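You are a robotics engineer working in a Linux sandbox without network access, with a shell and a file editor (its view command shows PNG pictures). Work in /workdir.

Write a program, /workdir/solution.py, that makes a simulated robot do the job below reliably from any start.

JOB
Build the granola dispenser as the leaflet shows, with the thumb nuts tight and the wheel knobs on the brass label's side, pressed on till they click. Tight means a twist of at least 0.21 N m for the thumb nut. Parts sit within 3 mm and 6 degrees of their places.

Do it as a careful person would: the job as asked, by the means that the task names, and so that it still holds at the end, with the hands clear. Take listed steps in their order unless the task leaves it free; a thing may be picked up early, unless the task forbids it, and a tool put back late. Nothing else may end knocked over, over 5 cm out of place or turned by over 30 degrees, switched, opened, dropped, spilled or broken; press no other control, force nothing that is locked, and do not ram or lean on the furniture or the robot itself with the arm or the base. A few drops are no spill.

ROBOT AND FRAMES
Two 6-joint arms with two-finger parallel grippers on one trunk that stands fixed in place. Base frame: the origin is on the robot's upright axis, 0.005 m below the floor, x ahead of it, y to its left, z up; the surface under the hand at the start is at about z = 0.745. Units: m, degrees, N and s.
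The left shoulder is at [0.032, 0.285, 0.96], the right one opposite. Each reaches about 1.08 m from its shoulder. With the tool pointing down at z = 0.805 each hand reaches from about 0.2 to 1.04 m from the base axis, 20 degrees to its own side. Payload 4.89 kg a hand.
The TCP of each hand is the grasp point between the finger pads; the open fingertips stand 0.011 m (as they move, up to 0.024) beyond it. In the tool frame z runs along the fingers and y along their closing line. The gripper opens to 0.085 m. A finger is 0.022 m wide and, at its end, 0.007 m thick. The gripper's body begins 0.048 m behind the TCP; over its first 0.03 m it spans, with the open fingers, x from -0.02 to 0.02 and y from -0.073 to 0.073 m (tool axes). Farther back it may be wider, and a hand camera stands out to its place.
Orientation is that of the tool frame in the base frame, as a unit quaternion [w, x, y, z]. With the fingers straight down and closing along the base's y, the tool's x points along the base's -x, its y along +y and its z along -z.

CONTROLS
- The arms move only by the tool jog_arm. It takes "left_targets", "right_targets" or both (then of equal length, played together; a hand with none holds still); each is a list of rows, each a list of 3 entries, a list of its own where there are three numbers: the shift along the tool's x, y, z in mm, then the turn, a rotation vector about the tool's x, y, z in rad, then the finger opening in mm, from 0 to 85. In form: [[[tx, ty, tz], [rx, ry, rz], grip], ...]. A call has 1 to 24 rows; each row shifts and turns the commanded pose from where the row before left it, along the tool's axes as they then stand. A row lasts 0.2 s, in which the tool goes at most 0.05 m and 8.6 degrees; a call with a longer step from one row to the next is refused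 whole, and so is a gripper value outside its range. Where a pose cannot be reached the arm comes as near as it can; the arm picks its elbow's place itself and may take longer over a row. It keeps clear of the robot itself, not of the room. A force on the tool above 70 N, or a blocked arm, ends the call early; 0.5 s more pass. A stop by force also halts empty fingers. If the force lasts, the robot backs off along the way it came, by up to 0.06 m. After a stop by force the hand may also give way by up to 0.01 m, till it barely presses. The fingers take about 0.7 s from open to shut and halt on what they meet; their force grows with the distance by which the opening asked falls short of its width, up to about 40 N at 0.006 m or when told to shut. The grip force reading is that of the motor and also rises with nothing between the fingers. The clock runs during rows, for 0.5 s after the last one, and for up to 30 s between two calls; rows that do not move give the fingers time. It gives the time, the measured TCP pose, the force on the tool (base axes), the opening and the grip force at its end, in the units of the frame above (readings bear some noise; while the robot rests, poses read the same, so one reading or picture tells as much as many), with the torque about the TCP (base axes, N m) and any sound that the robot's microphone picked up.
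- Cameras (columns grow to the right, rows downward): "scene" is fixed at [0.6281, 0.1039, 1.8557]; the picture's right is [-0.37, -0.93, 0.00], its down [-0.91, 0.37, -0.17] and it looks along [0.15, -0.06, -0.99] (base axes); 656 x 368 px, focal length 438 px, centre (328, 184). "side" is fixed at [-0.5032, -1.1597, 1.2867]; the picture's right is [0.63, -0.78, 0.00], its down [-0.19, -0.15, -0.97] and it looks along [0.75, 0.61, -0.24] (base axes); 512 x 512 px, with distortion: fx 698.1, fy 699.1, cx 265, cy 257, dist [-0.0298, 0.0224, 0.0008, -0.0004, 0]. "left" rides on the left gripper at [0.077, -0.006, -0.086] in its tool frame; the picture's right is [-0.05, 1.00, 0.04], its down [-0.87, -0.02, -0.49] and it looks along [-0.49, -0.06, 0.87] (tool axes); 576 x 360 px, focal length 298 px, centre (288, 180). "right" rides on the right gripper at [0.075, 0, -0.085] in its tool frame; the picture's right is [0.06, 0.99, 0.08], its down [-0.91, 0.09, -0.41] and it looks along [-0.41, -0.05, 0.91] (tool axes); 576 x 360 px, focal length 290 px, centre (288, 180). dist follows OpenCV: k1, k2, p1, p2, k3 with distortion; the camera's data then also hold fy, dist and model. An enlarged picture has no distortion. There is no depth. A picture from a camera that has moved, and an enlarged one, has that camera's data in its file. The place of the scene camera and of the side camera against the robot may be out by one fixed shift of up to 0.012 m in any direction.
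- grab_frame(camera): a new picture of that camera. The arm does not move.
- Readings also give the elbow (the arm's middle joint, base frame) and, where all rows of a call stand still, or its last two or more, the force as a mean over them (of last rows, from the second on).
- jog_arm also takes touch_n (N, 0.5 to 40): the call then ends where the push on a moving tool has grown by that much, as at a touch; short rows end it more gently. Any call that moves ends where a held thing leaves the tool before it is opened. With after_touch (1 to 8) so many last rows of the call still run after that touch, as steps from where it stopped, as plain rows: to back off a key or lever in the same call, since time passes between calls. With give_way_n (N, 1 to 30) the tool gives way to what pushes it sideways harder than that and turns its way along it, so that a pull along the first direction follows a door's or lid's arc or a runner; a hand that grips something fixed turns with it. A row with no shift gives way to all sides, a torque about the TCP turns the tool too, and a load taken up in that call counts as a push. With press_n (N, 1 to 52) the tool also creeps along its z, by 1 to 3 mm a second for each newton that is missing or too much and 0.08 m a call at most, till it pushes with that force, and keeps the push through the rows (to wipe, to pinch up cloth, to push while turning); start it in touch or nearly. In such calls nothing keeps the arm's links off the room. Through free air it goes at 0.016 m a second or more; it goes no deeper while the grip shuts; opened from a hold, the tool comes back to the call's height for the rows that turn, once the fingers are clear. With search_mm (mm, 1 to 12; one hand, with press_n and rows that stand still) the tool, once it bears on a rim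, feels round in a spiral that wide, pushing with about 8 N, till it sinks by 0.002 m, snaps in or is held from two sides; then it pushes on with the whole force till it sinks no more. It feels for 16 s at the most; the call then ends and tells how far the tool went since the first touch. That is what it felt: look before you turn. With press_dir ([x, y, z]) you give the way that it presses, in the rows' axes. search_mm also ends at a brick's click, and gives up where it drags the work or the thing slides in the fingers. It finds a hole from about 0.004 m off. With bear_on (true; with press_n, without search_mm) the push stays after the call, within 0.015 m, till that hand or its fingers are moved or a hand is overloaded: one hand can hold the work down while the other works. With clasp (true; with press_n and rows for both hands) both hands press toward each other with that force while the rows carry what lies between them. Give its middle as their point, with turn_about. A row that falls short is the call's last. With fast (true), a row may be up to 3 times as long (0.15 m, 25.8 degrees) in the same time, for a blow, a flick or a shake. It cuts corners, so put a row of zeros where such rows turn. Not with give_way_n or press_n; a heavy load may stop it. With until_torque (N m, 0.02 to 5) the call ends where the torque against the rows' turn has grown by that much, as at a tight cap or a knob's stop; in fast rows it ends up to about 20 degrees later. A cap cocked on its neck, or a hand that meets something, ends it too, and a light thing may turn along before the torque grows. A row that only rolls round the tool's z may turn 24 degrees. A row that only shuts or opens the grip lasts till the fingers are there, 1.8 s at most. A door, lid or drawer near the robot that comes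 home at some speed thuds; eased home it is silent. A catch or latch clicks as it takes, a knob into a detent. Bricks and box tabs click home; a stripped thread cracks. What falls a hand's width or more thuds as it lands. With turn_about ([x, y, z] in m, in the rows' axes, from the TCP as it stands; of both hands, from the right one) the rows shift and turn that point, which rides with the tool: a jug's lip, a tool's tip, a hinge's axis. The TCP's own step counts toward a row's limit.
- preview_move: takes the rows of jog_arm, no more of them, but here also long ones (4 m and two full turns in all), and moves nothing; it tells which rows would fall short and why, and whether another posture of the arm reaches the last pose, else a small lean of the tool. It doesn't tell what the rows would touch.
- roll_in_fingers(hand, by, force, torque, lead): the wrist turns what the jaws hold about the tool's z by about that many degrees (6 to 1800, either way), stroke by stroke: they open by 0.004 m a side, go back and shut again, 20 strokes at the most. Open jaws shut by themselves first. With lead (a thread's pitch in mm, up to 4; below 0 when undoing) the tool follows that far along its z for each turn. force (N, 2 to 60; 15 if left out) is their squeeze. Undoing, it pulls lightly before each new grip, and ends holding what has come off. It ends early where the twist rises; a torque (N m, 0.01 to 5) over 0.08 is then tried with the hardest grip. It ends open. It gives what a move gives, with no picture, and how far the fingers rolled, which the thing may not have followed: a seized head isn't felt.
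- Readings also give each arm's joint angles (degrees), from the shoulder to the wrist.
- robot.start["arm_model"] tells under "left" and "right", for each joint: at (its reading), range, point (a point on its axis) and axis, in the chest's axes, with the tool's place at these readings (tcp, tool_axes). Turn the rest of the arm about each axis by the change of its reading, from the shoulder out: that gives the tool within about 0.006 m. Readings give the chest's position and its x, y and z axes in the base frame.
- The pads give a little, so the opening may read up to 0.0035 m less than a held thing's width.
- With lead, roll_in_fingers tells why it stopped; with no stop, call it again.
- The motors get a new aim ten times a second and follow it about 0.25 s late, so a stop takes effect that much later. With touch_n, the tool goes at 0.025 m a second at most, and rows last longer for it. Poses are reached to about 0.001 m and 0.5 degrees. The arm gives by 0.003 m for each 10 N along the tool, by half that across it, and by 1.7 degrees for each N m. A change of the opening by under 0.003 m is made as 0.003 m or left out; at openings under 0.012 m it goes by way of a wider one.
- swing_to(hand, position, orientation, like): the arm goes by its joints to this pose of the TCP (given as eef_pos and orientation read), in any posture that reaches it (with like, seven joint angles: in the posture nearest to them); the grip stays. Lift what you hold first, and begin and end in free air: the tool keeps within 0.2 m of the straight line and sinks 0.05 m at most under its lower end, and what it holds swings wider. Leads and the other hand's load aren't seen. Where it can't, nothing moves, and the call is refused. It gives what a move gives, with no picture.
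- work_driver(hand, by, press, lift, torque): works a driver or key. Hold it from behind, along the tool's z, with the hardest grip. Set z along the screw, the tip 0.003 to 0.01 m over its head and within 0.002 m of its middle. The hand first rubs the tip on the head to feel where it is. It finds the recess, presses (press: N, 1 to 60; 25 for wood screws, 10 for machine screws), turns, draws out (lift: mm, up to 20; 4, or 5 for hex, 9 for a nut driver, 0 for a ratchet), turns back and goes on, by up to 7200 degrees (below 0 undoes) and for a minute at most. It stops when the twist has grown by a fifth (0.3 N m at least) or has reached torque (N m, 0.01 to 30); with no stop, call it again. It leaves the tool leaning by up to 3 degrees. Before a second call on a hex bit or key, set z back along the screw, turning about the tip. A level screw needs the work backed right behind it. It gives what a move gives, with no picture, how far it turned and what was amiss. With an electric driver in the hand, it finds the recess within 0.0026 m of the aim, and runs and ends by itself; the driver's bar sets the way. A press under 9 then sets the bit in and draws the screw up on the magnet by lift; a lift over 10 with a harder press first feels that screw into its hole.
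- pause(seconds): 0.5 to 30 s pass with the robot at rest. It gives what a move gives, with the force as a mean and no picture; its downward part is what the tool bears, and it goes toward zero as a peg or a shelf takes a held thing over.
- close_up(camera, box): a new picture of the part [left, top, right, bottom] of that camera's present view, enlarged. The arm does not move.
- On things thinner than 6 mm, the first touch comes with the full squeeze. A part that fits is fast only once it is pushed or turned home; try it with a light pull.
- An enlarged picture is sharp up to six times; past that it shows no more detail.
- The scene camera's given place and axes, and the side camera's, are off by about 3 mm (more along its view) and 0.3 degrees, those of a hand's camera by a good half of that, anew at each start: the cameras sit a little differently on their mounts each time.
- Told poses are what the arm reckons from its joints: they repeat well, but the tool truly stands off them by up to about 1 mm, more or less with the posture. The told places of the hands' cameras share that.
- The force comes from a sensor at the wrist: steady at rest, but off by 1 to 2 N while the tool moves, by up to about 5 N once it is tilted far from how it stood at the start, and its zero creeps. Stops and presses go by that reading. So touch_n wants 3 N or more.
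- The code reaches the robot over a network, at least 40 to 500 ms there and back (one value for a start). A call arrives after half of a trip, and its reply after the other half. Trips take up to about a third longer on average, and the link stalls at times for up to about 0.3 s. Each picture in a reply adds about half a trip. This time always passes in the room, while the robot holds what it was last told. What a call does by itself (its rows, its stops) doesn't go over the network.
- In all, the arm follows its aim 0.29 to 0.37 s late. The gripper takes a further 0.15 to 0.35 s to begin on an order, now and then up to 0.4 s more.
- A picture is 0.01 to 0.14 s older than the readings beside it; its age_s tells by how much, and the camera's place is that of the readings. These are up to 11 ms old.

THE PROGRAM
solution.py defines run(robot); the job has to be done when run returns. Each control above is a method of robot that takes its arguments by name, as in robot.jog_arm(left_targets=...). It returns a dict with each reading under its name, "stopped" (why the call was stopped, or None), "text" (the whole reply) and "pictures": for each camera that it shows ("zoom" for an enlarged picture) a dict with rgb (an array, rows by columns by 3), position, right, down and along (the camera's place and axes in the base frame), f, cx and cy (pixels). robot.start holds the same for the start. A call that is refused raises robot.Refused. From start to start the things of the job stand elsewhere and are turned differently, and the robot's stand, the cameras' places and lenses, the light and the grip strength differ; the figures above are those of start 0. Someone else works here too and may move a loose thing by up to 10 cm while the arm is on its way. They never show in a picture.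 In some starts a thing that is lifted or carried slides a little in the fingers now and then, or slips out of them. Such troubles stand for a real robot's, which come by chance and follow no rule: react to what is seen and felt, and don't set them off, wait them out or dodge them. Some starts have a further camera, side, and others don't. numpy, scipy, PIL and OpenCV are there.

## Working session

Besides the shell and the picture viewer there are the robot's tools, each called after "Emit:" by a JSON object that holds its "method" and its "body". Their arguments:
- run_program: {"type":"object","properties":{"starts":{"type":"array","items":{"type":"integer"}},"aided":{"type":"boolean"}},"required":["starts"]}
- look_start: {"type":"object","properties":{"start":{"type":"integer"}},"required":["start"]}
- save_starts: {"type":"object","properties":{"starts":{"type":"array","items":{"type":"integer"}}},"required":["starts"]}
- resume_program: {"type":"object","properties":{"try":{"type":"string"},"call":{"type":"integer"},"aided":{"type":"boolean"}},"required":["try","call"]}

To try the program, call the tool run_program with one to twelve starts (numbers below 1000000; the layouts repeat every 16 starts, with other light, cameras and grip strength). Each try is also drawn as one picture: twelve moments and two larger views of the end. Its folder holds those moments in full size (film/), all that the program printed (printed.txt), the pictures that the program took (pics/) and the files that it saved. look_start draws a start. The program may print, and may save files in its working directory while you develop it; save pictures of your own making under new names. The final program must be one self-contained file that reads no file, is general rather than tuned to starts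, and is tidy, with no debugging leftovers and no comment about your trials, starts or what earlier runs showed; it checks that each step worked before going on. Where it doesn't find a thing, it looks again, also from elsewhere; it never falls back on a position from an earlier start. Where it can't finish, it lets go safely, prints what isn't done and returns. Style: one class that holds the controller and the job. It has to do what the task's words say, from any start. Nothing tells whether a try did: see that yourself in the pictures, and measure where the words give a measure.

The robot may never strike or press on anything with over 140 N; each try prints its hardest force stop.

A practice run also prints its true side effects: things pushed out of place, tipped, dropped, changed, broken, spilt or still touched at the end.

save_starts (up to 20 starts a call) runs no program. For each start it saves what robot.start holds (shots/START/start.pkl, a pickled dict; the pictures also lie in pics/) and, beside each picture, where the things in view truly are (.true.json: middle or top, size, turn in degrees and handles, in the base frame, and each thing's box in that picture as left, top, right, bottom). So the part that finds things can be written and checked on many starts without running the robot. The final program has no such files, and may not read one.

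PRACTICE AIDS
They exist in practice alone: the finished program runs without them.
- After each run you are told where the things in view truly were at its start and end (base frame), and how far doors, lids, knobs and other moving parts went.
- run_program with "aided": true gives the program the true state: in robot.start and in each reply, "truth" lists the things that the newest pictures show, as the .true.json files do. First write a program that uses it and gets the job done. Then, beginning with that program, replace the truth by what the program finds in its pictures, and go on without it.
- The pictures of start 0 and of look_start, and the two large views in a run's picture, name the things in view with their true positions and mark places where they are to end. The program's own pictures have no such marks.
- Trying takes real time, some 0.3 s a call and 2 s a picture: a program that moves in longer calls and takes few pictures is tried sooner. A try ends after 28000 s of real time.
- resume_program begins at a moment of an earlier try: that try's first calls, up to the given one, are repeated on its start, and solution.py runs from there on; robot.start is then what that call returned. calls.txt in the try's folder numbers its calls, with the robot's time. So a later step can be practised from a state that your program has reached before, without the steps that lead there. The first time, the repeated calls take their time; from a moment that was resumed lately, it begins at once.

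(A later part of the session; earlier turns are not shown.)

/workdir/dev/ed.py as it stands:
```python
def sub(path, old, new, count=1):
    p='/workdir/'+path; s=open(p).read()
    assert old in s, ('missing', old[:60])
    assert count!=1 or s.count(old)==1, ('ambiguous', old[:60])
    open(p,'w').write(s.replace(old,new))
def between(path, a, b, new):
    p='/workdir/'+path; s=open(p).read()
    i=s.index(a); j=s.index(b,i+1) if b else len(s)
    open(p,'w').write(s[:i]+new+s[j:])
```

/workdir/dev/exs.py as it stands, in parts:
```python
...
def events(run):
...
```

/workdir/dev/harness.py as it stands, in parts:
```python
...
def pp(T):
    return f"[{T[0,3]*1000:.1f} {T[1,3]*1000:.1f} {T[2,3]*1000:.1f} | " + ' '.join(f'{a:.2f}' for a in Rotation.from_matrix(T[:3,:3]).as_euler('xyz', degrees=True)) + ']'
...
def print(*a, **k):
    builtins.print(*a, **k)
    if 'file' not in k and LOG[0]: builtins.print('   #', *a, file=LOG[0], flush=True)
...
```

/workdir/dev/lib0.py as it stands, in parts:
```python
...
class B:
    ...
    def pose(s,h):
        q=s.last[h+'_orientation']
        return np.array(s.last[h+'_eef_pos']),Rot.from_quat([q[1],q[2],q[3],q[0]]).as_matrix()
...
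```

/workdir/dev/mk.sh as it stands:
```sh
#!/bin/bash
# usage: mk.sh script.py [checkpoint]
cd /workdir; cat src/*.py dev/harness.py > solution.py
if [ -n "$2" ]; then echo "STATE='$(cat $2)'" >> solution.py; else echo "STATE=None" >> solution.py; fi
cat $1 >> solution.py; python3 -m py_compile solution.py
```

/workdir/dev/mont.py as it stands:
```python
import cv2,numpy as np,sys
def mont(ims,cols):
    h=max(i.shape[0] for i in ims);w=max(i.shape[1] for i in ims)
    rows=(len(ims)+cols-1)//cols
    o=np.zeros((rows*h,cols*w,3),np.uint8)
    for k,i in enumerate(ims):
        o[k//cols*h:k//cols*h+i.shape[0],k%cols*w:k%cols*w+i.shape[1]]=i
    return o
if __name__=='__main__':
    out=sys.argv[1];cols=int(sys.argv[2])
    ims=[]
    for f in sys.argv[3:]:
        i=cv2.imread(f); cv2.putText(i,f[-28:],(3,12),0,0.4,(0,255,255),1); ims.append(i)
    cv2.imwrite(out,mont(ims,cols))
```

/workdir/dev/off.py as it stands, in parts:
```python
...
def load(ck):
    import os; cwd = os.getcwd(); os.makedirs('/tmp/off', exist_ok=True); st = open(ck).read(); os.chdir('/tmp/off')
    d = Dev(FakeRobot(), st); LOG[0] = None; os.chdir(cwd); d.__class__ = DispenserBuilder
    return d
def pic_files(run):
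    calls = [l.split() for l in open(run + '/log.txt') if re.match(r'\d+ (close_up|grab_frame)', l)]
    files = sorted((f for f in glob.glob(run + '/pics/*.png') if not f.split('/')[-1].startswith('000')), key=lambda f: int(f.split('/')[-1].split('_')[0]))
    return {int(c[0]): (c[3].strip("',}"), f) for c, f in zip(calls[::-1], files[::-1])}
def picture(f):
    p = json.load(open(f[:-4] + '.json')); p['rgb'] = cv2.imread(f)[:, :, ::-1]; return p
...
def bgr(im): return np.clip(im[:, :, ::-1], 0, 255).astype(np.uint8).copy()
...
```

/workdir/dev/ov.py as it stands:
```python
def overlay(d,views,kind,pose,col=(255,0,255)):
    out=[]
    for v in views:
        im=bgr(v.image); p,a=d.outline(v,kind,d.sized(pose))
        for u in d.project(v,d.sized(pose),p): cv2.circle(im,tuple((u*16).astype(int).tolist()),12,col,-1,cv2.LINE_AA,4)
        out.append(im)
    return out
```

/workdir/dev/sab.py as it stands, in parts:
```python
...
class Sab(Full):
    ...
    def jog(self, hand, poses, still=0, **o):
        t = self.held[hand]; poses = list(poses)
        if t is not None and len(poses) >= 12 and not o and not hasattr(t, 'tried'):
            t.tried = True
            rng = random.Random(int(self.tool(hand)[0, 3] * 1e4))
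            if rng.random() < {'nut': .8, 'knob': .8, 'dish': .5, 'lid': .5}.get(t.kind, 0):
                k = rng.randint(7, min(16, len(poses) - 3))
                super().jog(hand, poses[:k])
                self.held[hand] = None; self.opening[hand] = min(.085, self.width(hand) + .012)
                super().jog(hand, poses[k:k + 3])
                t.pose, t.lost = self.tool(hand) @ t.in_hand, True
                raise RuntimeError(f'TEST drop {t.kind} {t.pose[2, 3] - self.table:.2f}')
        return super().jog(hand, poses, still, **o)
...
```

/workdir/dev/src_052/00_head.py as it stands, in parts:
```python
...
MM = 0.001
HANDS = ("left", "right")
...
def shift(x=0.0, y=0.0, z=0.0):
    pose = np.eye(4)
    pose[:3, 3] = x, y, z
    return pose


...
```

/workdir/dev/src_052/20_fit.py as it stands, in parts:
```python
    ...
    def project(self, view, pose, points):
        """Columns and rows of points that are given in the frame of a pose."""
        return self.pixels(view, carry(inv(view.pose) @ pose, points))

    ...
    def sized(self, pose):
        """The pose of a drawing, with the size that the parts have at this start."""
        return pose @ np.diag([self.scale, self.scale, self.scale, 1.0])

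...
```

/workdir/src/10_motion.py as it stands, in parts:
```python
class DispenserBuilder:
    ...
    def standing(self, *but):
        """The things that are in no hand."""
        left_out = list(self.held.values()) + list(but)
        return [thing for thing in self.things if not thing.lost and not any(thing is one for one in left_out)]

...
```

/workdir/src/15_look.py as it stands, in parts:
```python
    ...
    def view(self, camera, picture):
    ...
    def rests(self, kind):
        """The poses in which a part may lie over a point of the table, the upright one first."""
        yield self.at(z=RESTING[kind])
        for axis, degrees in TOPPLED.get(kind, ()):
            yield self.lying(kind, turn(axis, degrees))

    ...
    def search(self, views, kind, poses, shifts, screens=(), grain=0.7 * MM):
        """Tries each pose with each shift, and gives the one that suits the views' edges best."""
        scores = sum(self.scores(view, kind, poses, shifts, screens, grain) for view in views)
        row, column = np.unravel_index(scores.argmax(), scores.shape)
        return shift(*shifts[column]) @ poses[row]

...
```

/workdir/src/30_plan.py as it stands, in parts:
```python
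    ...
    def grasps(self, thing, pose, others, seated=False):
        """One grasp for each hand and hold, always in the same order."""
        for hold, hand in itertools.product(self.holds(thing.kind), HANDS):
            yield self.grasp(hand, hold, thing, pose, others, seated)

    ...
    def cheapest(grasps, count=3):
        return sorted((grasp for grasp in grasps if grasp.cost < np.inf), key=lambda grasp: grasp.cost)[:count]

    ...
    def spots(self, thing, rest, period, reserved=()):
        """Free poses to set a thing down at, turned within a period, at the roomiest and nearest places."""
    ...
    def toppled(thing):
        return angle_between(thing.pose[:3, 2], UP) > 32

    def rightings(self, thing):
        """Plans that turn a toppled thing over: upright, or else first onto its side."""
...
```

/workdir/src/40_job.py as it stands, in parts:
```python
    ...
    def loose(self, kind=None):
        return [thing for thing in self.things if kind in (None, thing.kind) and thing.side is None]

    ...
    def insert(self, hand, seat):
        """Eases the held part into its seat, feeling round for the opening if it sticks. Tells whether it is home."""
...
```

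Emit:
{"method": "resume_program", "body": {"try": "052_start129", "call": 360}}

```text
start 129: the program ran to its end; ended at 2125 s after 364 calls; force stops 0; side effects: none; picture: runs/056_start129/film.png
truly, at the start (base frame, m): granola dispenser base middle [0.883, -0.054, 0.793], turned -105.0 degrees; bridge plate middle [0.74, -0.011, 0.746], turned 73.0 degrees; crumb dish middle [0.903, 0.182, 0.749], turned 18.0 degrees; granola chute middle [0.961, 0.373, 0.778], turned 135.0 degrees; portion wheel middle [0.775, 0.384, 0.76], turned -125.0 degrees; granola hopper middle [0.97, 0.277, 0.799], turned 101.0 degrees; hopper lid middle [0.747, 0.476, 0.754], turned -83.0 degrees; crumb dish middle [0.651, -0.442, 0.749], turned -64.0 degrees; granola chute middle [0.904, -0.311, 0.778], turned 43.0 degrees; portion wheel middle [0.741, -0.352, 0.76], turned -100.0 degrees; granola hopper middle [1.063, -0.117, 0.799], turned 60.0 degrees; hopper lid middle [0.797, -0.458, 0.754], turned 103.0 degrees; thumb nut middle [0.935, 0.444, 0.748], turned -5.0 degrees; wheel knob middle [0.743, 0.166, 0.753], turned -108.0 degrees; thumb nut middle [0.801, -0.289, 0.748], turned 1.0 degrees; wheel knob middle [0.698, -0.301, 0.753], turned -33.0 degrees
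truly, at the end (base frame, m): granola dispenser base middle [0.797, -0.084, 0.793], turned -105.0 degrees; bridge plate middle [0.796, -0.085, 0.828], turned 75.0 degrees; crumb dish middle [0.785, -0.132, 0.765], turned -105.0 degrees; granola chute middle [0.784, -0.134, 0.849], turned 75.0 degrees; portion wheel middle [0.803, -0.035, 0.858], turned -105.0 degrees; granola hopper middle [0.811, -0.036, 0.932], turned 75.0 degrees; hopper lid middle [0.783, -0.134, 0.996], turned -106.0 degrees; crumb dish middle [0.811, -0.036, 0.765], turned 75.0 degrees; granola chute middle [0.81, -0.036, 0.849], turned 75.0 degrees; portion wheel middle [0.776, -0.131, 0.858], turned -105.0 degrees; granola hopper middle [0.783, -0.134, 0.932], turned 75.0 degrees; hopper lid middle [0.811, -0.036, 0.996], turned 75.0 degrees; thumb nut middle [0.83, 0.034, 0.84], turned -53.0 degrees; wheel knob middle [0.744, -0.122, 0.858], turned 75.0 degrees; thumb nut middle [0.765, -0.204, 0.84], turned -57.0 degrees; wheel knob middle [0.77, -0.026, 0.858], turned 75.0 degrees
Trying again: the knob slipped out of the fingers.
Trying again: the knob isn't where it was.
The dispenser is built.
```

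```bash
cd /workdir && python3 - <<'EOF'
import sys; sys.path.insert(0,'dev')
from ed import *
sub('dev/sab.py',"{'nut': .8, 'knob': .8, 'dish': .5, 'lid': .5}.get(t.kind, 0)","{'nut': .2, 'knob': .25, 'dish': .15, 'lid': .7, 'hopper': .5, 'chute': .3, 'wheel': .35, 'bridge': .15}[t.kind]")
sub('dev/sab.py',"len(poses) >= 12","len(poses) >= 8")
sub('dev/sab.py',"rng.randint(7, min(16, len(poses) - 3))","rng.randint(4, min(18, len(poses) - 3))")
EOF
dev/mk.sh dev/sab.py; cat > dev/sum.sh <<'EOF'
#!/bin/bash
# sum.sh run : drops and what followed
grep "#" /workdir/runs/$1/log.txt | grep "examined\|Trying\|move over\|Not done\|built" | sed 's/   # //; s/Trying again: //; s/examined /ex /; s/\.[0-9][0-9]\?\( \|\]\)/\1/g' | awk '{printf "%s; ", $0} END {print ""}' | cut -c1-${W:-2500}
EOF
chmod +x dev/sum.sh
```

```text
(no output)
```

Emit:
{"method": "run_program", "body": {"starts": [130,131,132,133,134,135,136,137]}}

```text
start 130: the program ran to its end; ended at 1456 s after 476 calls; force stops 0; side effects: none; picture: runs/057_start130/film.png
truly, at the start (base frame, m): granola dispenser base middle [0.904, 0.167, 0.795], turned 76.0 degrees; bridge plate middle [0.667, 0.039, 0.748], turned -62.0 degrees; crumb dish middle [0.615, 0.279, 0.751], turned 0.0 degrees; granola chute middle [0.849, 0.525, 0.78], turned 74.0 degrees; portion wheel middle [0.725, 0.597, 0.762], turned -152.0 degrees; granola hopper middle [0.586, 0.504, 0.8], turned 112.0 degrees; hopper lid middle [0.993, -0.148, 0.756], turned 4.0 degrees; crumb dish middle [0.807, -0.031, 0.751], turned 106.0 degrees; granola chute middle [0.716, -0.328, 0.78], turned -118.0 degrees; portion wheel middle [0.75, -0.173, 0.762], turned -95.0 degrees; granola hopper middle [0.891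, -0.337, 0.8], turned 109.0 degrees; hopper lid middle [0.708, 0.465, 0.756], turned -1.0 degrees; thumb nut middle [0.914, -0.048, 0.751], turned 29.0 degrees; wheel knob middle [0.663, 0.403, 0.755], turned 154.0 degrees; thumb nut middle [0.678, -0.251, 0.751], turned 20.0 degrees; wheel knob middle [0.743, 0.14, 0.755], turned 38.0 degrees
truly, at the end (base frame, m): granola dispenser base middle [0.792, 0.226, 0.795], turned 143.0 degrees; bridge plate middle [0.791, 0.226, 0.829], turned 143.0 degrees; crumb dish middle [0.752, 0.255, 0.767], turned 143.0 degrees; granola chute middle [0.842, 0.452, 0.765], turned 108.0 degrees; portion wheel middle [0.725, 0.597, 0.762], turned -152.0 degrees; granola hopper middle [0.586, 0.504, 0.8], turned 112.0 degrees; hopper lid middle [0.993, -0.148, 0.756], turned 4.0 degrees; crumb dish middle [0.831, 0.195, 0.767], turned -37.0 degrees; granola chute middle [0.716, -0.328, 0.78], turned -118.0 degrees; portion wheel middle [0.75, -0.173, 0.762], turned -95.0 degrees; granola hopper middle [0.891, -0.337, 0.8], turned 109.0 degrees; hopper lid middle [0.706, 0.466, 0.756], turned 0.0 degrees; thumb nut middle [0.889, 0.152, 0.841], turned -64.0 degrees; wheel knob middle [0.663, 0.403, 0.755], turned 154.0 degrees; thumb nut middle [0.694, 0.299, 0.841], turned -143.0 degrees; wheel knob middle [0.746, 0.15, 0.755], turned 30.0 degrees
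Trying again: the dish doesn't go in.
Trying again: TEST drop nut 0.13.
Trying again: TEST drop chute 0.11.
Trying again: no arm can bring a chute to its place.
Trying again: no arm can bring a chute to its place.
Trying again: no arm can bring a chute to its place.
Not done: first chute, second chute, first wheel, second wheel, first knob, second knob, making ready for the hopper, first hopper, second hopper, first lid, second lid.

start 131: the program ran to its end; ended at 1286 s after 443 calls; force stops 0; side effects: none; picture: runs/057_start131/film.png
truly, at the start (base frame, m): granola dispenser base middle [0.941, -0.336, 0.786], turned 0.0 degrees; bridge plate middle [0.721, -0.189, 0.738], turned -100.0 degrees; crumb dish middle [0.742, 0.03, 0.741], turned -24.0 degrees; granola chute middle [0.964, -0.19, 0.771], turned -5.0 degrees; portion wheel middle [0.917, 0.089, 0.752], turned -128.0 degrees; granola hopper middle [0.919, -0.087, 0.792], turned -159.0 degrees; hopper lid middle [0.907, 0.225, 0.747], turned -25.0 degrees; crumb dish middle [0.635, -0.518, 0.741], turned -147.0 degrees; granola chute middle [0.586, -0.637, 0.771], turned 87.0 degrees; portion wheel middle [0.72, -0.617, 0.752], turned -72.0 degrees; granola hopper middle [0.935, -0.629, 0.792], turned -68.0 degrees; hopper lid middle [0.785, -0.508, 0.747], turned 18.0 degrees; thumb nut middle [0.818, 0.024, 0.741], turned -55.0 degrees; wheel knob middle [0.727, -0.675, 0.745], turned -124.0 degrees; thumb nut middle [0.934, -0.762, 0.741], turned 49.0 degrees; wheel knob middle [0.825, -0.058, 0.745], turned -71.0 degrees
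truly, at the end (base frame, m): granola dispenser base middle [0.81, -0.379, 0.786], turned -1.0 degrees; bridge plate middle [0.81, -0.379, 0.822], turned 179.0 degrees; crumb dish middle [0.861, -0.379, 0.757], turned 0.0 degrees; granola chute middle [0.964, -0.19, 0.771], turned -5.0 degrees; portion wheel middle [0.917, 0.089, 0.752], turned -128.0 degrees; granola hopper middle [0.919, -0.087, 0.792], turned -159.0 degrees; hopper lid middle [0.907, 0.225, 0.747], turned -25.0 degrees; crumb dish middle [0.759, -0.378, 0.757], turned -1.0 degrees; granola chute middle [0.926, -0.529, 0.755], turned 90.0 degrees; portion wheel middle [0.72, -0.617, 0.752], turned -72.0 degrees; granola hopper middle [0.935, -0.629, 0.792], turned -68.0 degrees; hopper lid middle [0.785, -0.508, 0.747], turned 18.0 degrees; thumb nut middle [0.935, -0.38, 0.834], turned 168.0 degrees; wheel knob middle [0.727, -0.675, 0.745], turned -124.0 degrees; thumb nut middle [0.685, -0.378, 0.834], turned -116.0 degrees; wheel knob middle [0.825, -0.058, 0.745], turned -71.0 degrees
Trying again: the fingers missed the dish.
Trying again: TEST drop nut 0.09.
Trying again: TEST drop chute 0.12.
Trying again: no arm can bring a chute to its place.
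Trying again: no arm can bring a chute to its place.
Trying again: no arm can bring a chute to its place.
Not done: first chute, second chute, first wheel, second wheel, first knob, second knob, making ready for the hopper, first hopper, second hopper, first lid, second lid.

start 132: the program ran to its end; ended at 2516 s after 872 calls; force stops 0; side effects: none; picture: runs/057_start132/film.png
truly, at the start (base frame, m): granola dispenser base middle [0.849, -0.152, 0.787], turned -91.0 degrees; bridge plate middle [0.701, -0.1, 0.741], turned -98.0 degrees; crumb dish middle [0.75, 0.097, 0.744], turned -6.0 degrees; granola chute middle [0.999, 0.194, 0.773], turned -7.0 degrees; portion wheel middle [0.77, 0.21, 0.754], turned -98.0 degrees; granola hopper middle [1.033, -0.188, 0.793], turned -5.0 degrees; hopper lid middle [0.868, 0.098, 0.749], turned -29.0 degrees; crumb dish middle [0.689, -0.353, 0.744], turned -54.0 degrees; granola chute middle [0.926, -0.536, 0.773], turned -177.0 degrees; portion wheel middle [0.803, -0.468, 0.754], turned -73.0 degrees; granola hopper middle [0.945, -0.36, 0.793], turned 145.0 degrees; hopper lid middle [0.785, -0.369, 0.749], turned -105.0 degrees; thumb nut middle [0.686, 0.168, 0.743], turned -135.0 degrees; wheel knob middle [0.616, -0.395, 0.747], turned -108.0 degrees; thumb nut middle [0.89, 0.265, 0.743], turned 155.0 degrees; wheel knob middle [0.754, -0.521, 0.747], turned -159.0 degrees
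truly, at the end (base frame, m): granola dispenser base middle [0.849, -0.151, 0.787], turned -91.0 degrees; bridge plate middle [0.85, -0.151, 0.822], turned -91.0 degrees; crumb dish middle [0.851, -0.103, 0.759], turned 89.0 degrees; granola chute middle [0.85, -0.2, 0.842], turned -91.0 degrees; portion wheel middle [0.844, -0.102, 0.851], turned -91.0 degrees; granola hopper middle [0.94, 0.144, 0.768], turned -19.0 degrees; hopper lid middle [0.867, 0.098, 0.749], turned -29.0 degrees; crumb dish middle [0.849, -0.2, 0.759], turned 89.0 degrees; granola chute middle [0.851, -0.102, 0.842], turned -91.0 degrees; portion wheel middle [0.843, -0.2, 0.851], turned -90.0 degrees; granola hopper middle [1.009, -0.507, 0.793], turned -87.0 degrees; hopper lid middle [0.68, -0.159, 0.749], turned -160.0 degrees; thumb nut middle [0.852, -0.03, 0.834], turned 63.0 degrees; wheel knob middle [0.811, -0.101, 0.851], turned -91.0 degrees; thumb nut middle [0.847, -0.273, 0.834], turned -48.0 degrees; wheel knob middle [0.809, -0.2, 0.851], turned -90.0 degrees
Trying again: the nut slipped out of the fingers.
Trying again: TEST drop nut 0.04.
Trying again: TEST drop chute 0.15.
Trying again: TEST drop wheel 0.19.
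Trying again: TEST drop hopper 0.17.
Trying again: TEST drop hopper 0.16.
Trying again: the fingers missed the hopper.
Trying again: the fingers missed the hopper.
Trying again: the fingers missed the hopper.
Not done: first hopper, second hopper, first lid, second lid.

start 133: the program ran to its end; ended at 1857 s after 550 calls; force stops 0; side effects: none; picture: runs/057_start133/film.png
truly, at the start (base frame, m): granola dispenser base middle [0.84, 0.025, 0.786], turned -64.0 degrees; bridge plate middle [0.667, 0.006, 0.738], turned -84.0 degrees; crumb dish middle [0.776, 0.292, 0.741], turned -3.0 degrees; granola chute middle [0.684, 0.207, 0.77], turned 75.0 degrees; portion wheel middle [0.7, 0.529, 0.752], turned 131.0 degrees; granola hopper middle [0.909, 0.28, 0.791], turned 122.0 degrees; hopper lid middle [0.652, 0.372, 0.746], turned 131.0 degrees; crumb dish middle [0.98, -0.229, 0.741], turned 97.0 degrees; granola chute middle [1.036, -0.351, 0.77], turned 160.0 degrees; portion wheel middle [0.813, -0.305, 0.752], turned -85.0 degrees; granola hopper middle [0.982, 0.064, 0.791], turned 49.0 degrees; hopper lid middle [0.802, -0.22, 0.746], turned -75.0 degrees; thumb nut middle [0.586, 0.292, 0.74], turned 110.0 degrees; wheel knob middle [0.659, -0.298, 0.745], turned -88.0 degrees; thumb nut middle [0.583, 0.226, 0.74], turned -51.0 degrees; wheel knob middle [0.739, -0.424, 0.745], turned 169.0 degrees
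truly, at the end (base frame, m): granola dispenser base middle [0.785, 0.012, 0.786], turned -63.0 degrees; bridge plate middle [0.785, 0.013, 0.821], turned -63.0 degrees; crumb dish middle [0.808, -0.032, 0.757], turned -63.0 degrees; granola chute middle [0.807, -0.032, 0.841], turned 117.0 degrees; portion wheel middle [0.756, 0.055, 0.851], turned -63.0 degrees; granola hopper middle [0.945, 0.296, 0.762], turned 101.0 degrees; hopper lid middle [0.652, 0.372, 0.746], turned 131.0 degrees; crumb dish middle [0.763, 0.057, 0.757], turned -64.0 degrees; granola chute middle [0.762, 0.058, 0.841], turned -63.0 degrees; portion wheel middle [0.801, -0.035, 0.851], turned -63.0 degrees; granola hopper middle [0.982, 0.064, 0.791], turned 49.0 degrees; hopper lid middle [0.802, -0.22, 0.746], turned -75.0 degrees; thumb nut middle [0.841, -0.098, 0.833], turned 64.0 degrees; wheel knob middle [0.77, -0.051, 0.851], turned 117.0 degrees; thumb nut middle [0.73, 0.123, 0.833], turned -86.0 degrees; wheel knob middle [0.725, 0.04, 0.851], turned -63.0 degrees
Trying again: TEST drop knob 0.20.
Trying again: TEST drop hopper 0.16.
Trying again: no arm can bring a hopper to its place.
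Trying again: no arm can bring a hopper to its place.
Trying again: no arm can bring a hopper to its place.
Not done: first hopper, second hopper, first lid, second lid.

start 134: the program ran to its end; ended at 1345 s after 508 calls; force stops 0; side effects: none; picture: runs/057_start134/film.png
truly, at the start (base frame, m): granola dispenser base middle [0.924, 0.031, 0.801], turned 176.0 degrees; bridge plate middle [0.68, 0.022, 0.755], turned -103.0 degrees; crumb dish middle [0.767, 0.47, 0.758], turned 63.0 degrees; granola chute middle [0.634, 0.418, 0.786], turned -124.0 degrees; portion wheel middle [0.74, 0.339, 0.768], turned -109.0 degrees; granola hopper middle [0.892, 0.251, 0.807], turned 10.0 degrees; hopper lid middle [0.757, 0.245, 0.763], turned -150.0 degrees; crumb dish middle [0.695, -0.312, 0.758], turned 31.0 degrees; granola chute middle [0.844, -0.438, 0.786], turned 81.0 degrees; portion wheel middle [0.787, -0.266, 0.768], turned -93.0 degrees; granola hopper middle [1.055, -0.187, 0.807], turned -64.0 degrees; hopper lid middle [0.914, -0.183, 0.763], turned -165.0 degrees; thumb nut middle [0.675, 0.505, 0.757], turned -177.0 degrees; wheel knob middle [0.66, -0.207, 0.761], turned 106.0 degrees; thumb nut middle [0.923, 0.408, 0.757], turned -61.0 degrees; wheel knob middle [0.642, -0.524, 0.761], turned 46.0 degrees
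truly, at the end (base frame, m): granola dispenser base middle [0.747, 0.106, 0.801], turned 175.0 degrees; bridge plate middle [0.747, 0.106, 0.835], turned 175.0 degrees; crumb dish middle [0.796, 0.101, 0.773], turned -5.0 degrees; granola chute middle [0.698, 0.109, 0.855], turned 176.0 degrees; portion wheel middle [0.796, 0.11, 0.865], turned 175.0 degrees; granola hopper middle [0.892, 0.251, 0.807], turned 10.0 degrees; hopper lid middle [0.726, 0.234, 0.763], turned -161.0 degrees; crumb dish middle [0.698, 0.109, 0.773], turned -5.0 degrees; granola chute middle [0.795, 0.102, 0.855], turned 175.0 degrees; portion wheel middle [0.744, 0.023, 0.769], turned 168.0 degrees; granola hopper middle [1.055, -0.187, 0.807], turned -64.0 degrees; hopper lid middle [0.914, -0.183, 0.763], turned -165.0 degrees; thumb nut middle [0.868, 0.095, 0.847], turned 4.0 degrees; wheel knob middle [0.66, -0.207, 0.761], turned 106.0 degrees; thumb nut middle [0.627, 0.115, 0.847], turned 21.0 degrees; wheel knob middle [0.642, -0.524, 0.761], turned 46.0 degrees
Trying again: the nut slipped out of the fingers.
Trying again: the nut slipped out of the fingers.
Trying again: the fingers missed the nut.
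Trying again: the fingers missed the nut.
Trying again: TEST drop wheel 0.19.
Trying again: the wheel lies the other way round.
Trying again: the wheel lies the other way round.
Trying again: the wheel lies the other way round.
Not done: second wheel, first knob, second knob, making ready for the hopper, first hopper, second hopper, first lid, second lid.

start 135: the program ran to its end; ended at 3128 s after 1209 calls; force stops 0; side effects: gd wheel1 on the floor; picture: runs/057_start135/film.png
truly, at the start (base frame, m): granola dispenser base middle [0.817, 0.15, 0.799], turned -79.0 degrees; bridge plate middle [0.654, 0.105, 0.752], turned -69.0 degrees; crumb dish middle [0.616, 0.385, 0.755], turned -31.0 degrees; granola chute middle [0.782, 0.493, 0.784], turned -138.0 degrees; portion wheel middle [0.722, 0.387, 0.766], turned -79.0 degrees; granola hopper middle [0.905, 0.315, 0.804], turned -46.0 degrees; hopper lid middle [0.733, 0.611, 0.76], turned -89.0 degrees; crumb dish middle [0.916, -0.095, 0.755], turned 155.0 degrees; granola chute middle [0.998, -0.163, 0.784], turned 51.0 degrees; portion wheel middle [0.88, -0.242, 0.766], turned -110.0 degrees; granola hopper middle [1.055, 0.011, 0.804], turned -159.0 degrees; hopper lid middle [1.013, 0.197, 0.76], turned -24.0 degrees; thumb nut middle [0.803, 0.383, 0.755], turned 105.0 degrees; wheel knob middle [0.817, -0.259, 0.759], turned 179.0 degrees; thumb nut middle [0.587, 0.46, 0.755], turned -120.0 degrees; wheel knob middle [0.797, -0.084, 0.759], turned 73.0 degrees
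truly, at the end (base frame, m): granola dispenser base middle [0.817, 0.15, 0.799], turned -79.0 degrees; bridge plate middle [0.818, 0.15, 0.833], turned -79.0 degrees; crumb dish middle [0.826, 0.103, 0.77], turned -79.0 degrees; granola chute middle [0.827, 0.101, 0.853], turned -79.0 degrees; portion wheel middle [0.819, 0.1, 0.862], turned -79.0 degrees; granola hopper middle [0.905, 0.315, 0.804], turned -46.0 degrees; hopper lid middle [0.733, 0.611, 0.76], turned -89.0 degrees; crumb dish middle [0.808, 0.198, 0.77], turned 101.0 degrees; granola chute middle [0.809, 0.197, 0.853], turned -79.0 degrees; portion wheel middle [-0.365, -0.284, 0.026], turned -22.0 degrees; granola hopper middle [1.055, 0.011, 0.804], turned -159.0 degrees; hopper lid middle [1.02, 0.223, 0.76], turned -19.0 degrees; thumb nut middle [0.795, 0.269, 0.845], turned 88.0 degrees; wheel knob middle [0.817, -0.259, 0.759], turned 179.0 degrees; thumb nut middle [0.84, 0.032, 0.845], turned -151.0 degrees; wheel knob middle [0.797, -0.084, 0.759], turned 73.0 degrees
Trying again: TEST drop nut 0.12.
Trying again: TEST drop chute 0.19.
Trying again: TEST drop wheel 0.13.
Trying again: a wheel is nowhere to be seen.
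Trying again: a wheel is nowhere to be seen.
Trying again: a wheel is nowhere to be seen.
Not done: second wheel, first knob, second knob, making ready for the hopper, first hopper, second hopper, first lid, second lid.

start 136: the program ran to its end; ended at 1923 s after 684 calls; force stops 0; side effects: none; picture: runs/057_start136/film.png
truly, at the start (base frame, m): granola dispenser base middle [0.834, 0.053, 0.796], turned -72.0 degrees; bridge plate middle [0.651, -0.156, 0.75], turned 71.0 degrees; crumb dish middle [0.69, 0.339, 0.753], turned 80.0 degrees; granola chute middle [0.955, 0.206, 0.781], turned -135.0 degrees; portion wheel middle [0.825, 0.339, 0.763], turned -106.0 degrees; granola hopper middle [0.786, 0.23, 0.801], turned -159.0 degrees; hopper lid middle [0.772, -0.3, 0.758], turned 4.0 degrees; crumb dish middle [0.634, -0.379, 0.753], turned 48.0 degrees; granola chute middle [0.865, -0.278, 0.781], turned -83.0 degrees; portion wheel middle [0.639, 0.097, 0.763], turned -77.0 degrees; granola hopper middle [0.967, -0.109, 0.801], turned 1.0 degrees; hopper lid middle [0.771, -0.175, 0.758], turned -118.0 degrees; thumb nut middle [0.914, 0.343, 0.752], turned -37.0 degrees; wheel knob middle [0.924, -0.42, 0.757], turned -121.0 degrees; thumb nut middle [0.679, 0.255, 0.752], turned 18.0 degrees; wheel knob middle [0.975, -0.29, 0.757], turned -143.0 degrees
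truly, at the end (base frame, m): granola dispenser base middle [0.775, 0.038, 0.796], turned -72.0 degrees; bridge plate middle [0.775, 0.038, 0.829], turned 108.0 degrees; crumb dish middle [0.79, -0.008, 0.768], turned -72.0 degrees; granola chute middle [0.79, -0.007, 0.848], turned -72.0 degrees; portion wheel middle [0.783, -0.009, 0.857], turned -71.0 degrees; granola hopper middle [0.76, 0.084, 0.928], turned 108.0 degrees; hopper lid middle [0.76, 0.083, 0.989], turned 108.0 degrees; crumb dish middle [0.761, 0.083, 0.768], turned -72.0 degrees; granola chute middle [0.76, 0.083, 0.848], turned -72.0 degrees; portion wheel middle [0.753, 0.08, 0.857], turned -71.0 degrees; granola hopper middle [0.791, -0.007, 0.928], turned 109.0 degrees; hopper lid middle [0.79, -0.007, 0.989], turned -71.0 degrees; thumb nut middle [0.813, -0.074, 0.84], turned -66.0 degrees; wheel knob middle [0.753, -0.02, 0.857], turned -71.0 degrees; thumb nut middle [0.739, 0.15, 0.84], turned -28.0 degrees; wheel knob middle [0.722, 0.07, 0.857], turned -71.0 degrees
Trying again: the fingers missed the dish.
Trying again: TEST drop wheel 0.06.
Trying again: TEST drop hopper 0.15.
Trying again: TEST drop lid 0.17.
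The dispenser is built.

start 137: the program ran to its end; ended at 4735 s after 1885 calls; force stops 0; side effects: gd knob1 on the floor; picture: runs/057_start137/film.png
truly, at the start (base frame, m): granola dispenser base middle [0.956, 0.328, 0.783], turned -168.0 degrees; bridge plate middle [0.68, 0.185, 0.735], turned -78.0 degrees; crumb dish middle [0.827, 0.765, 0.738], turned -143.0 degrees; granola chute middle [0.923, 0.641, 0.768], turned -57.0 degrees; portion wheel middle [1.007, 0.074, 0.749], turned -83.0 degrees; granola hopper middle [0.939, 0.53, 0.788], turned -57.0 degrees; hopper lid middle [0.881, 0.01, 0.743], turned -135.0 degrees; crumb dish middle [0.964, -0.183, 0.738], turned -174.0 degrees; granola chute middle [0.75, -0.165, 0.768], turned 64.0 degrees; portion wheel middle [0.662, 0.51, 0.749], turned 107.0 degrees; granola hopper middle [0.838, 0.137, 0.788], turned 89.0 degrees; hopper lid middle [0.813, 0.584, 0.743], turned 154.0 degrees; thumb nut middle [0.775, 0.435, 0.738], turned 6.0 degrees; wheel knob middle [0.84, 0.462, 0.742], turned -28.0 degrees; thumb nut middle [0.83, -0.232, 0.738], turned 145.0 degrees; wheel knob middle [0.794, -0.064, 0.742], turned -147.0 degrees
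truly, at the end (base frame, m): granola dispenser base middle [0.81, 0.343, 0.783], turned -168.0 degrees; bridge plate middle [0.809, 0.343, 0.818], turned 12.0 degrees; crumb dish middle [0.86, 0.353, 0.754], turned -168.0 degrees; granola chute middle [0.761, 0.332, 0.839], turned 12.0 degrees; portion wheel middle [0.76, 0.341, 0.848], turned 12.0 degrees; granola hopper middle [0.939, 0.53, 0.788], turned -57.0 degrees; hopper lid middle [0.888, 0.018, 0.743], turned -124.0 degrees; crumb dish middle [0.761, 0.332, 0.754], turned -168.0 degrees; granola chute middle [0.859, 0.354, 0.839], turned 12.0 degrees; portion wheel middle [0.856, 0.362, 0.848], turned -168.0 degrees; granola hopper middle [0.838, 0.137, 0.788], turned 89.0 degrees; hopper lid middle [0.813, 0.584, 0.743], turned 154.0 degrees; thumb nut middle [0.932, 0.369, 0.83], turned 113.0 degrees; wheel knob middle [0.84, 0.462, 0.742], turned -28.0 degrees; thumb nut middle [0.689, 0.316, 0.83], turned -135.0 degrees; wheel knob middle [0.747, -1.267, 0.007], turned -92.0 degrees
Trying again: TEST drop chute 0.16.
Trying again: the wheel lies the other way round.
Trying again: no arm can bring a wheel to its place.
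Trying again: TEST drop wheel 0.13.
Trying again: TEST drop knob 0.17.
Trying again: the knob slipped out of the fingers.
Trying again: a knob is nowhere to be seen.
Trying again: a knob is nowhere to be seen.
Trying again: a knob is nowhere to be seen.
Not done: first knob, second knob, making ready for the hopper, first hopper, second hopper, first lid, second lid.
```

```bash
cd /workdir && for r in 130 131 132 133 134; do echo "== $r"; W=2600 dev/sum.sh 057_start$r; done
```

```text
== 130
the dish doesn't go in.; ex dish 0.366 3 [616 279 742 | 0 0 -0]; move over nut 3 left tilt -10; TEST drop nut 0.13.; ex nut 0.261 3 [735 72 757 | -179 0 -0]; move over nut 19 left tilt -45; ex nut 0.289 3 [665 7 757 | 90 -9 -50]; move over nut 5 left tilt -38; ex nut 0 3 [660 0 743 | 0 0 -130]; move over nut 4 left tilt -20; TEST drop chute 0.11.; ex chute 0.182 3 [806 440 764 | 90 -0 108]; no arm can bring a chute to its place.; ex chute 0.179 3 [806 440 764 | 90 -0 108]; no arm can bring a chute to its place.; ex chute 0.184 3 [806 440 764 | 90 0 108]; no arm can bring a chute to its place.; ex chute 0.178 3 [806 440 764 | 90 0 108]; Not done: first chute, second chute, first wheel, second wheel, first knob, second knob, making ready for the hopper, first hopper, second hopper, first lid, second lid.; 
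== 131
the fingers missed the dish.; ex dish 0.361 3 [656 -580 732 | -0 1 34]; TEST drop nut 0.09.; ex nut 0.226 3 [797 -113 747 | -179 -1 0]; move over nut 19 right tilt -45; ex nut 0.286 3 [700 -132 747 | 90 -9 -125]; move over nut 5 right tilt -38; ex nut 0.281 3 [699 -120 732 | -0 -0 0]; move over nut 3 right tilt -10; TEST drop chute 0.12.; ex chute 0.171 3 [886 -527 754 | 90 -0 89]; no arm can bring a chute to its place.; ex chute 0.167 3 [886 -527 754 | 90 0 89]; no arm can bring a chute to its place.; ex chute 0.172 3 [886 -527 754 | 90 0 89]; no arm can bring a chute to its place.; ex chute 0.169 3 [886 -527 754 | 90 0 90]; Not done: first chute, second chute, first wheel, second wheel, first knob, second knob, making ready for the hopper, first hopper, second hopper, first lid, second lid.; 
== 132
the nut slipped out of the fingers.; ex nut 0.232 3 [656 155 750 | 179 0 -0]; move over nut 19 left tilt -45; ex nut 0.262 3 [707 64 750 | 89 2 -49]; move over nut 5 left tilt -38; ex nut 0 3 [700 60 735 | 0 -0 -107]; move over nut 4 left tilt 0; TEST drop nut 0.04.; ex nut 0.262 3 [791 135 736 | 0 0 -107]; move over nut 4 left tilt 0; TEST drop chute 0.15.; ex chute 0.175 3 [910 -255 752 | -0 0 60]; move over chute 3 left tilt -20; TEST drop wheel 0.19.; ex wheel 0.247 3 [626 -292 755 | -0 -0 64]; move over hopper 2 right tilt -30; TEST drop hopper 0.17.; ex hopper 0.159 3 [921 91 773 | 94 -0 160]; move over hopper 3 right tilt -10; TEST drop hopper 0.16.; ex hopper 0.008 3 [1010 -515 800 | 101 5 -95]; ex hopper 0 3 [1006 -508 698 | 0 0 93]; ex hopper 0.118 3 [1008 -508 850 | -179 0 93]; move over lid 6 right tilt 20; move over lid 6 right tilt 20; move over hopper 20 right tilt 45; the fingers missed the hopper.; ex hopper 0 3 [1007 -514 807 | 103 -0 -95]; ex hopper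 0.093 3 [1009 -507 850 | -179 0 93]; ex hopper 0 3 [1009 -507 850 | -179 0 93]; move over hopper 20 right tilt 45; the fingers missed the hopper.; ex hopper 0 3 [970 -515 715 | 0 0 84]; ex hopper 0.117 3 [1009 -507 850 | -179 0 92]; ex hopper 0.117 3 [1010 -507 849 | 179 0 93]; move over hopper 20 right tilt 45; the fingers missed the hopper.; ex hopper 0 3 [971 -514 713 | -0 -1 84]; ex hopper 0.029 3 [1052 -527 778 | 93 -9 -96]; ex hopper 0 3 [1058 -505 764 | 91 -0 -95]; ex hopper 0 3 [1020 -503 700 | -0 -0 103]; ex hopper 0.005 3 [1160 429 769 | 88 85 -160]; ex hopper 0.055 3 [937 562 848 | 178 -0 84]; ex hopper 0.062 3 [755 559 760 | 80 -2 -92]; ex hopper 0.079 3 [761 565 760 | 82 -2 -94]; ex hopper 0 3 [1009 -506 850 | -179 0 92]; ex hopper 0 3 [1009 -507 850 | 179 0 93]; move over hopper 20 right tilt 45; Not done: first hopper, second hopper, first lid, second lid.; 
== 133
move over dish 15 right tilt -20; TEST drop knob 0.20.; ex knob 0.199 3 [989 -514 734 | 0 0 0]; TEST drop hopper 0.16.; ex hopper 0.039 3 [906 287 759 | 91 -0 -80]; ex hopper 0.002 3 [906 290 743 | 87 -2 -80]; ex hopper 0.015 3 [876 259 773 | 78 -6 98]; ex hopper 0.187 3 [887 285 760 | 90 0 100]; ex hopper 0.217 3 [888 285 760 | 89 -0 100]; no arm can bring a hopper to its place.; ex hopper 0.058 3 [884 253 759 | 76 -5 99]; ex hopper 0.105 3 [892 259 761 | 90 2 99]; no arm can bring a hopper to its place.; ex hopper 0.033 3 [908 286 769 | 87 -13 -79]; ex hopper 0 3 [908 284 748 | 87 -1 -80]; ex hopper 0.017 3 [878 257 769 | 78 -3 96]; ex hopper 0.196 3 [887 285 760 | 90 -0 100]; ex hopper 0.218 3 [888 285 760 | 89 -0 100]; no arm can bring a hopper to its place.; ex hopper 0.053 3 [884 254 759 | 75 -7 99]; ex hopper 0.103 3 [892 258 761 | 90 1 100]; Not done: first hopper, second hopper, first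 lid, second lid.; 
== 134
the nut slipped out of the fingers.; ex nut 0.293 3 [822 258 749 | 0 0 0]; move over nut 4 left tilt -30; the nut slipped out of the fingers.; ex nut 0.222 3 [800 237 763 | -179 -0 -0]; move over nut 20 left tilt -45; the fingers missed the nut.; ex nut 0.218 3 [800 237 764 | -179 0 -0]; move over nut 20 left tilt -45; the fingers missed the nut.; ex nut 0.215 3 [800 237 763 | -179 -0 -0]; move over nut 20 left tilt -45; ex nut 0.292 3 [664 -55 764 | 90 2 -49]; move over nut 2 right tilt 52; ex nut 0.293 3 [658 -57 750 | 0 0 -50]; TEST drop wheel 0.19.; ex wheel 0.282 3 [742 16 768 | -1 -0 167]; move over wheel 10 left tilt 20; the wheel lies the other way round.; move over wheel 8 left tilt 0; the wheel lies the other way round.; move over wheel 10 left tilt 20; the wheel lies the other way round.; move over wheel 8 left tilt 0; Not done: second wheel, first knob, second knob, making ready for the hopper, first hopper, second hopper, first lid, second lid.; 
```

```bash
cd /workdir && cat > /tmp/t3.py <<'EOF'
exec(open('/workdir/dev/off.py').read())
def note(*a): pass
for run,k in (('130','chute'),('131','chute'),('133','hopper')):
    d=load(sorted(glob.glob(f'/workdir/runs/057_start{run}/ck*'))[-1])
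    for t in d.things: t.lost=False
    t=[t for t in d.loose(k) if d.toppled(t)][0]
    if run=='133': t.pose=shift(.888,.285,.760); t.pose[:3,:3]=Rotation.from_euler('xyz',[90,0,100],degrees=True).as_matrix()
    others=d.standing(t)
    takes=d.cheapest(d.grasps(t,t.pose,others),24)
    builtins.print(run,pp(t.pose),'table',d.table,'takes',[(g.hand[0],g.hold.tilt,round(g.hold.width*1000),round(g.cost,1)) for g in takes])
    builtins.print('  alone',[(g.hand[0],g.hold.tilt,round(g.hold.width*1000),round(g.cost,1)) for g in d.cheapest(d.grasps(t,t.pose,[]),8)])
    builtins.print('  spots',[np.round(s[:2,3],2).tolist() for s in d.spots(t,list(d.rests(k))[1],360)[::18]], len(list(d.rightings(t))))
EOF
python3 /tmp/t3.py
```

```text
130 [806.5 440.6 764.2 | 90.19 0.09 108.28] table 0.7431418564266437 takes []
  alone []
  spots [[0.66, 0.04], [0.74, 0.02], [0.64, 0.12], [0.82, 0.02], [0.68, -0.04], [0.92, 0.02], [0.62, 0.2], [0.98, 0.08]] 0
131 [886.6 -527.8 754.9 | 90.34 0.31 90.04] table 0.7326110012683134 takes []
  alone []
  spots [[0.74, 0.08], [0.7, -0.08], [0.72, -0.16], [0.8, -0.16], [0.72, -0.0], [0.8, 0.14], [0.62, -0.5], [0.86, 0.06]] 0
133 [888.0 285.0 760.0 | 90.00 0.00 100.00] table 0.7332532559939607 takes []
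  alone []
  spots [[0.66, -0.08], [0.62, 0.28], [0.68, -0.22], [0.9, 0.24], [0.8, 0.34], [0.64, 0.04], [0.86, 0.21], [0.7, -0.41]] 0
```

```bash
cd /workdir && cat > /tmp/t1.py <<'EOF'
exec(open('/workdir/dev/off.py').read())
exec(open('/workdir/dev/exs.py').read().split("if __name__")[0].split("def events")[1].join(["def events",""]))
ims=[]
for run,lo in (('057_start133',.21),('054_start127',.2)):
  for n,k,ev,P,pics,ck,w in [e for e in events('/workdir/runs/'+run) if e[1]=='hopper' and lo<e[2]<.3][-1:]:
    d=load(ck)
    for c,f in pics:
        v=d.view(c,picture(f)); im=bgr(v.image)
        for a,b in itertools.product((-1,1),repeat=2):
            pts=np.array([(a*47,b*29,z) for z in (30,40,50,60,118)])*MM
            for u,col in zip(d.project(v,d.sized(P),pts),((0,0,255),(0,255,255),(255,0,0),(255,0,255),(255,0,255))): cv2.circle(im,tuple((u*16).astype(int).tolist()),24,col,-1,cv2.LINE_AA,4)
        ims.append(im)
cv2.imwrite('/workdir/v/a2.png',mont(ims,3))
EOF
python3 /tmp/t1.py
```

```text
Traceback (most recent call last):
  File "/tmp/t1.py", line 2, in <module>
    exec(open('/workdir/dev/exs.py').read().split("if __name__")[0].split("def events")[1].join(["def events",""]))
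         ~~~~~~~~~~~~~~~~~~~~~~~~~~~~~~~~~~~~~~~~~~~~~~~~~~~~~~~~~~~~~~~~~~~~~~~~~~~~~~^^^
IndexError: list index out of range
```

View /workdir/v/a2.png

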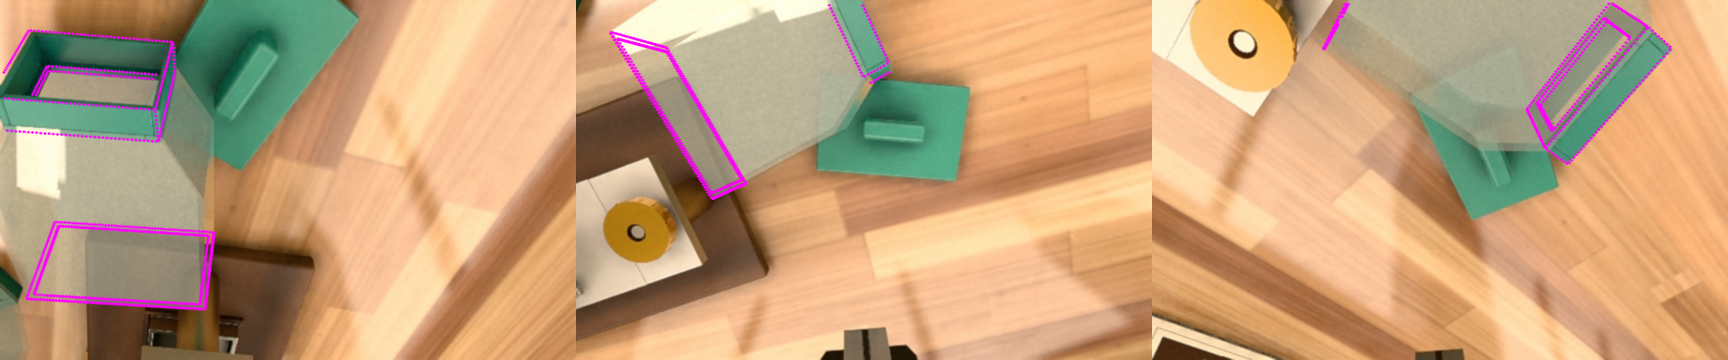

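```bash
cd /workdir && cat dev/sp.py dev/sp2.py && cat > dev/ev.py <<'EOF'
exec(open('/workdir/dev/off.py').read())
exec(open('/workdir/dev/ov.py').read())
cv2.setNumThreads(1)
def pose_of(a,b):
    P=shift(*np.array(a.split(),float)/1000); P[:3,:3]=Rotation.from_euler('xyz',np.array(b.split(),float),degrees=True).as_matrix(); return P
def events(run):
    run='/workdir/runs/'+run
    pf=pic_files(run); shots=[]; n=0; w={'left':.085,'right':.085}
    for l in open(run+'/log.txt'):
        m=re.match(r'(\d+) (\w+)',l)
        if m:
            n=int(m[1])
            if m[2] in('close_up','grab_frame'): shots.append(n)
            m=re.search(r' ([lr]) \[.* w([0-9.]+) g',l)
            if m: w['left' if m[1]=='l' else 'right']=float(m[2])
        m=re.search(r'# examined (\w+) (\S+) (\d) \[(.*)\|(.*)\]',l)
        if m and int(m[3])>1:
            al=sorted(glob.glob(run+'/ck*')); cks=[c for c in al if int(c[-8:-4])<n] or al[:1]
            yield SimpleNamespace(n=n,kind=m[1],ev=float(m[2]),pose=pose_of(m[4],m[5]),pics=[pf[s] for s in shots[-int(m[3]):]],ck=cks[-1],w=dict(w))
def stage(e):
    d=load(e.ck)
    for h in HANDS: d.state[h+'_gripper_width']=e.w[h]
    d.things=[t for t in d.things if t.kind!=e.kind or t.side is not None]
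    return d,[d.view(c,picture(f)) for c,f in e.pics]
EOF
cat > /tmp/t1.py <<'EOF'
exec(open('/workdir/dev/ev.py').read())
ims=[]
for run,lo in (('057_start133',.21),('054_start127',.2)):
  for e in [e for e in events(run) if e.kind=='hopper' and lo<e.ev<.3 and e.pose[2,2]<.5][-1:]:
    d,V=stage(e)
    for v in V:
        im=bgr(v.image)
        for a,b in itertools.product((-1,1),repeat=2):
            pts=np.array([(a*47,b*29,z) for z in (30,40,50,60,118)])*MM
            for u,col in zip(d.project(v,d.sized(e.pose),pts),((0,0,255),(0,255,255),(255,0,0),(255,0,255),(255,0,255))): cv2.circle(im,tuple((u*16).astype(int).tolist()),24,col,-1,cv2.LINE_AA,4)
        ims.append(im)
cv2.imwrite('/workdir/v/a2.png',mont(ims,3))
EOF
python3 /tmp/t1.py
```

```text
exec(open('/workdir/dev/off.py').read())
cv2.setNumThreads(1)
def scene(run,d=None,which=0):
    d=d or load(sorted(glob.glob(run+'/ck*'))[0]); pf=pic_files(run)
    n=[[int(l.split()[0]) for l in open(run+'/log.txt') if "grab_frame {'camera': 'scene'" in l][which]]
    def call(c,**k):
        p=picture(pf[n[0]][1]); n[0]+=1; return dict(pictures={'zoom':p,k['camera']:p})
    d.call=call; return d,d.mosaic('scene')
def colour(d,view,kind,pose):
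    half=COLOURS[kind][0]
    points = np.array([(a, b, 1) for a, b in itertools.product((-1, 0, 1), repeat=2) if a or b]) * half * MM
    r,g,b = np.median(d.sample(view.image, d.pixels(view, carry(inv(view.pose) @ d.sized(pose), points))), 0); t=r+g+b
    return (r-b)/(t+30),(g-r)/(t+30),t/3
if __name__=='__main__':
  C={}
  for run in sorted(sum((glob.glob('/workdir/runs/'+a) for a in sys.argv[1:]),[])):
    if not glob.glob(run+'/ck*'): continue
    d,V=scene(run)
    for t in d.things:
        if t.kind in COLOURS:
            c=colour(d,V,t.kind,t.pose); C.setdefault(t.kind,[]).append(c)
            if not d.coloured(V,t.kind,t.pose): print(run[-11:],t.kind,np.array(c))
  for k,v in C.items(): print(k,np.min(v,0),np.max(v,0),COLOURS[k][1:])
exec(open('/workdir/dev/sp.py').read().split("if __name__")[0])
import resource
# margins: the merit of true parts, and of the best false one once the true ones are taken
for run in sorted(sum((glob.glob('/workdir/runs/'+a) for a in sys.argv[1:]),[])):
    if not glob.glob(run+'/ck*'): continue
    d,V=scene(run); true=list(d.things); d.things=[t for t in true if t.kind=='leaflet']; out=[]; t0=time.time()
    for k in COLOURS:
        TT=[t for t in true if t.kind==k]; ms=[]
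        for _ in TT:
            p,m=d.spot(V,k); t=min(TT,key=lambda t:gap(t.pose,p)[0]) if p is not None else None
            ms.append('%.2f'%m+('' if t and gap(t.pose,p)[0]<.01 else '!!')); 
            if t: d.things.append(t)
        out.append(f"{k[:2]} {' '.join(ms)}/{d.spot(V,k)[1]:.2f}".replace('0.','.'))
    print(run[-11:],*out,round(time.time()-t0),resource.getrusage(0).ru_maxrss//1000,flush=True)
```

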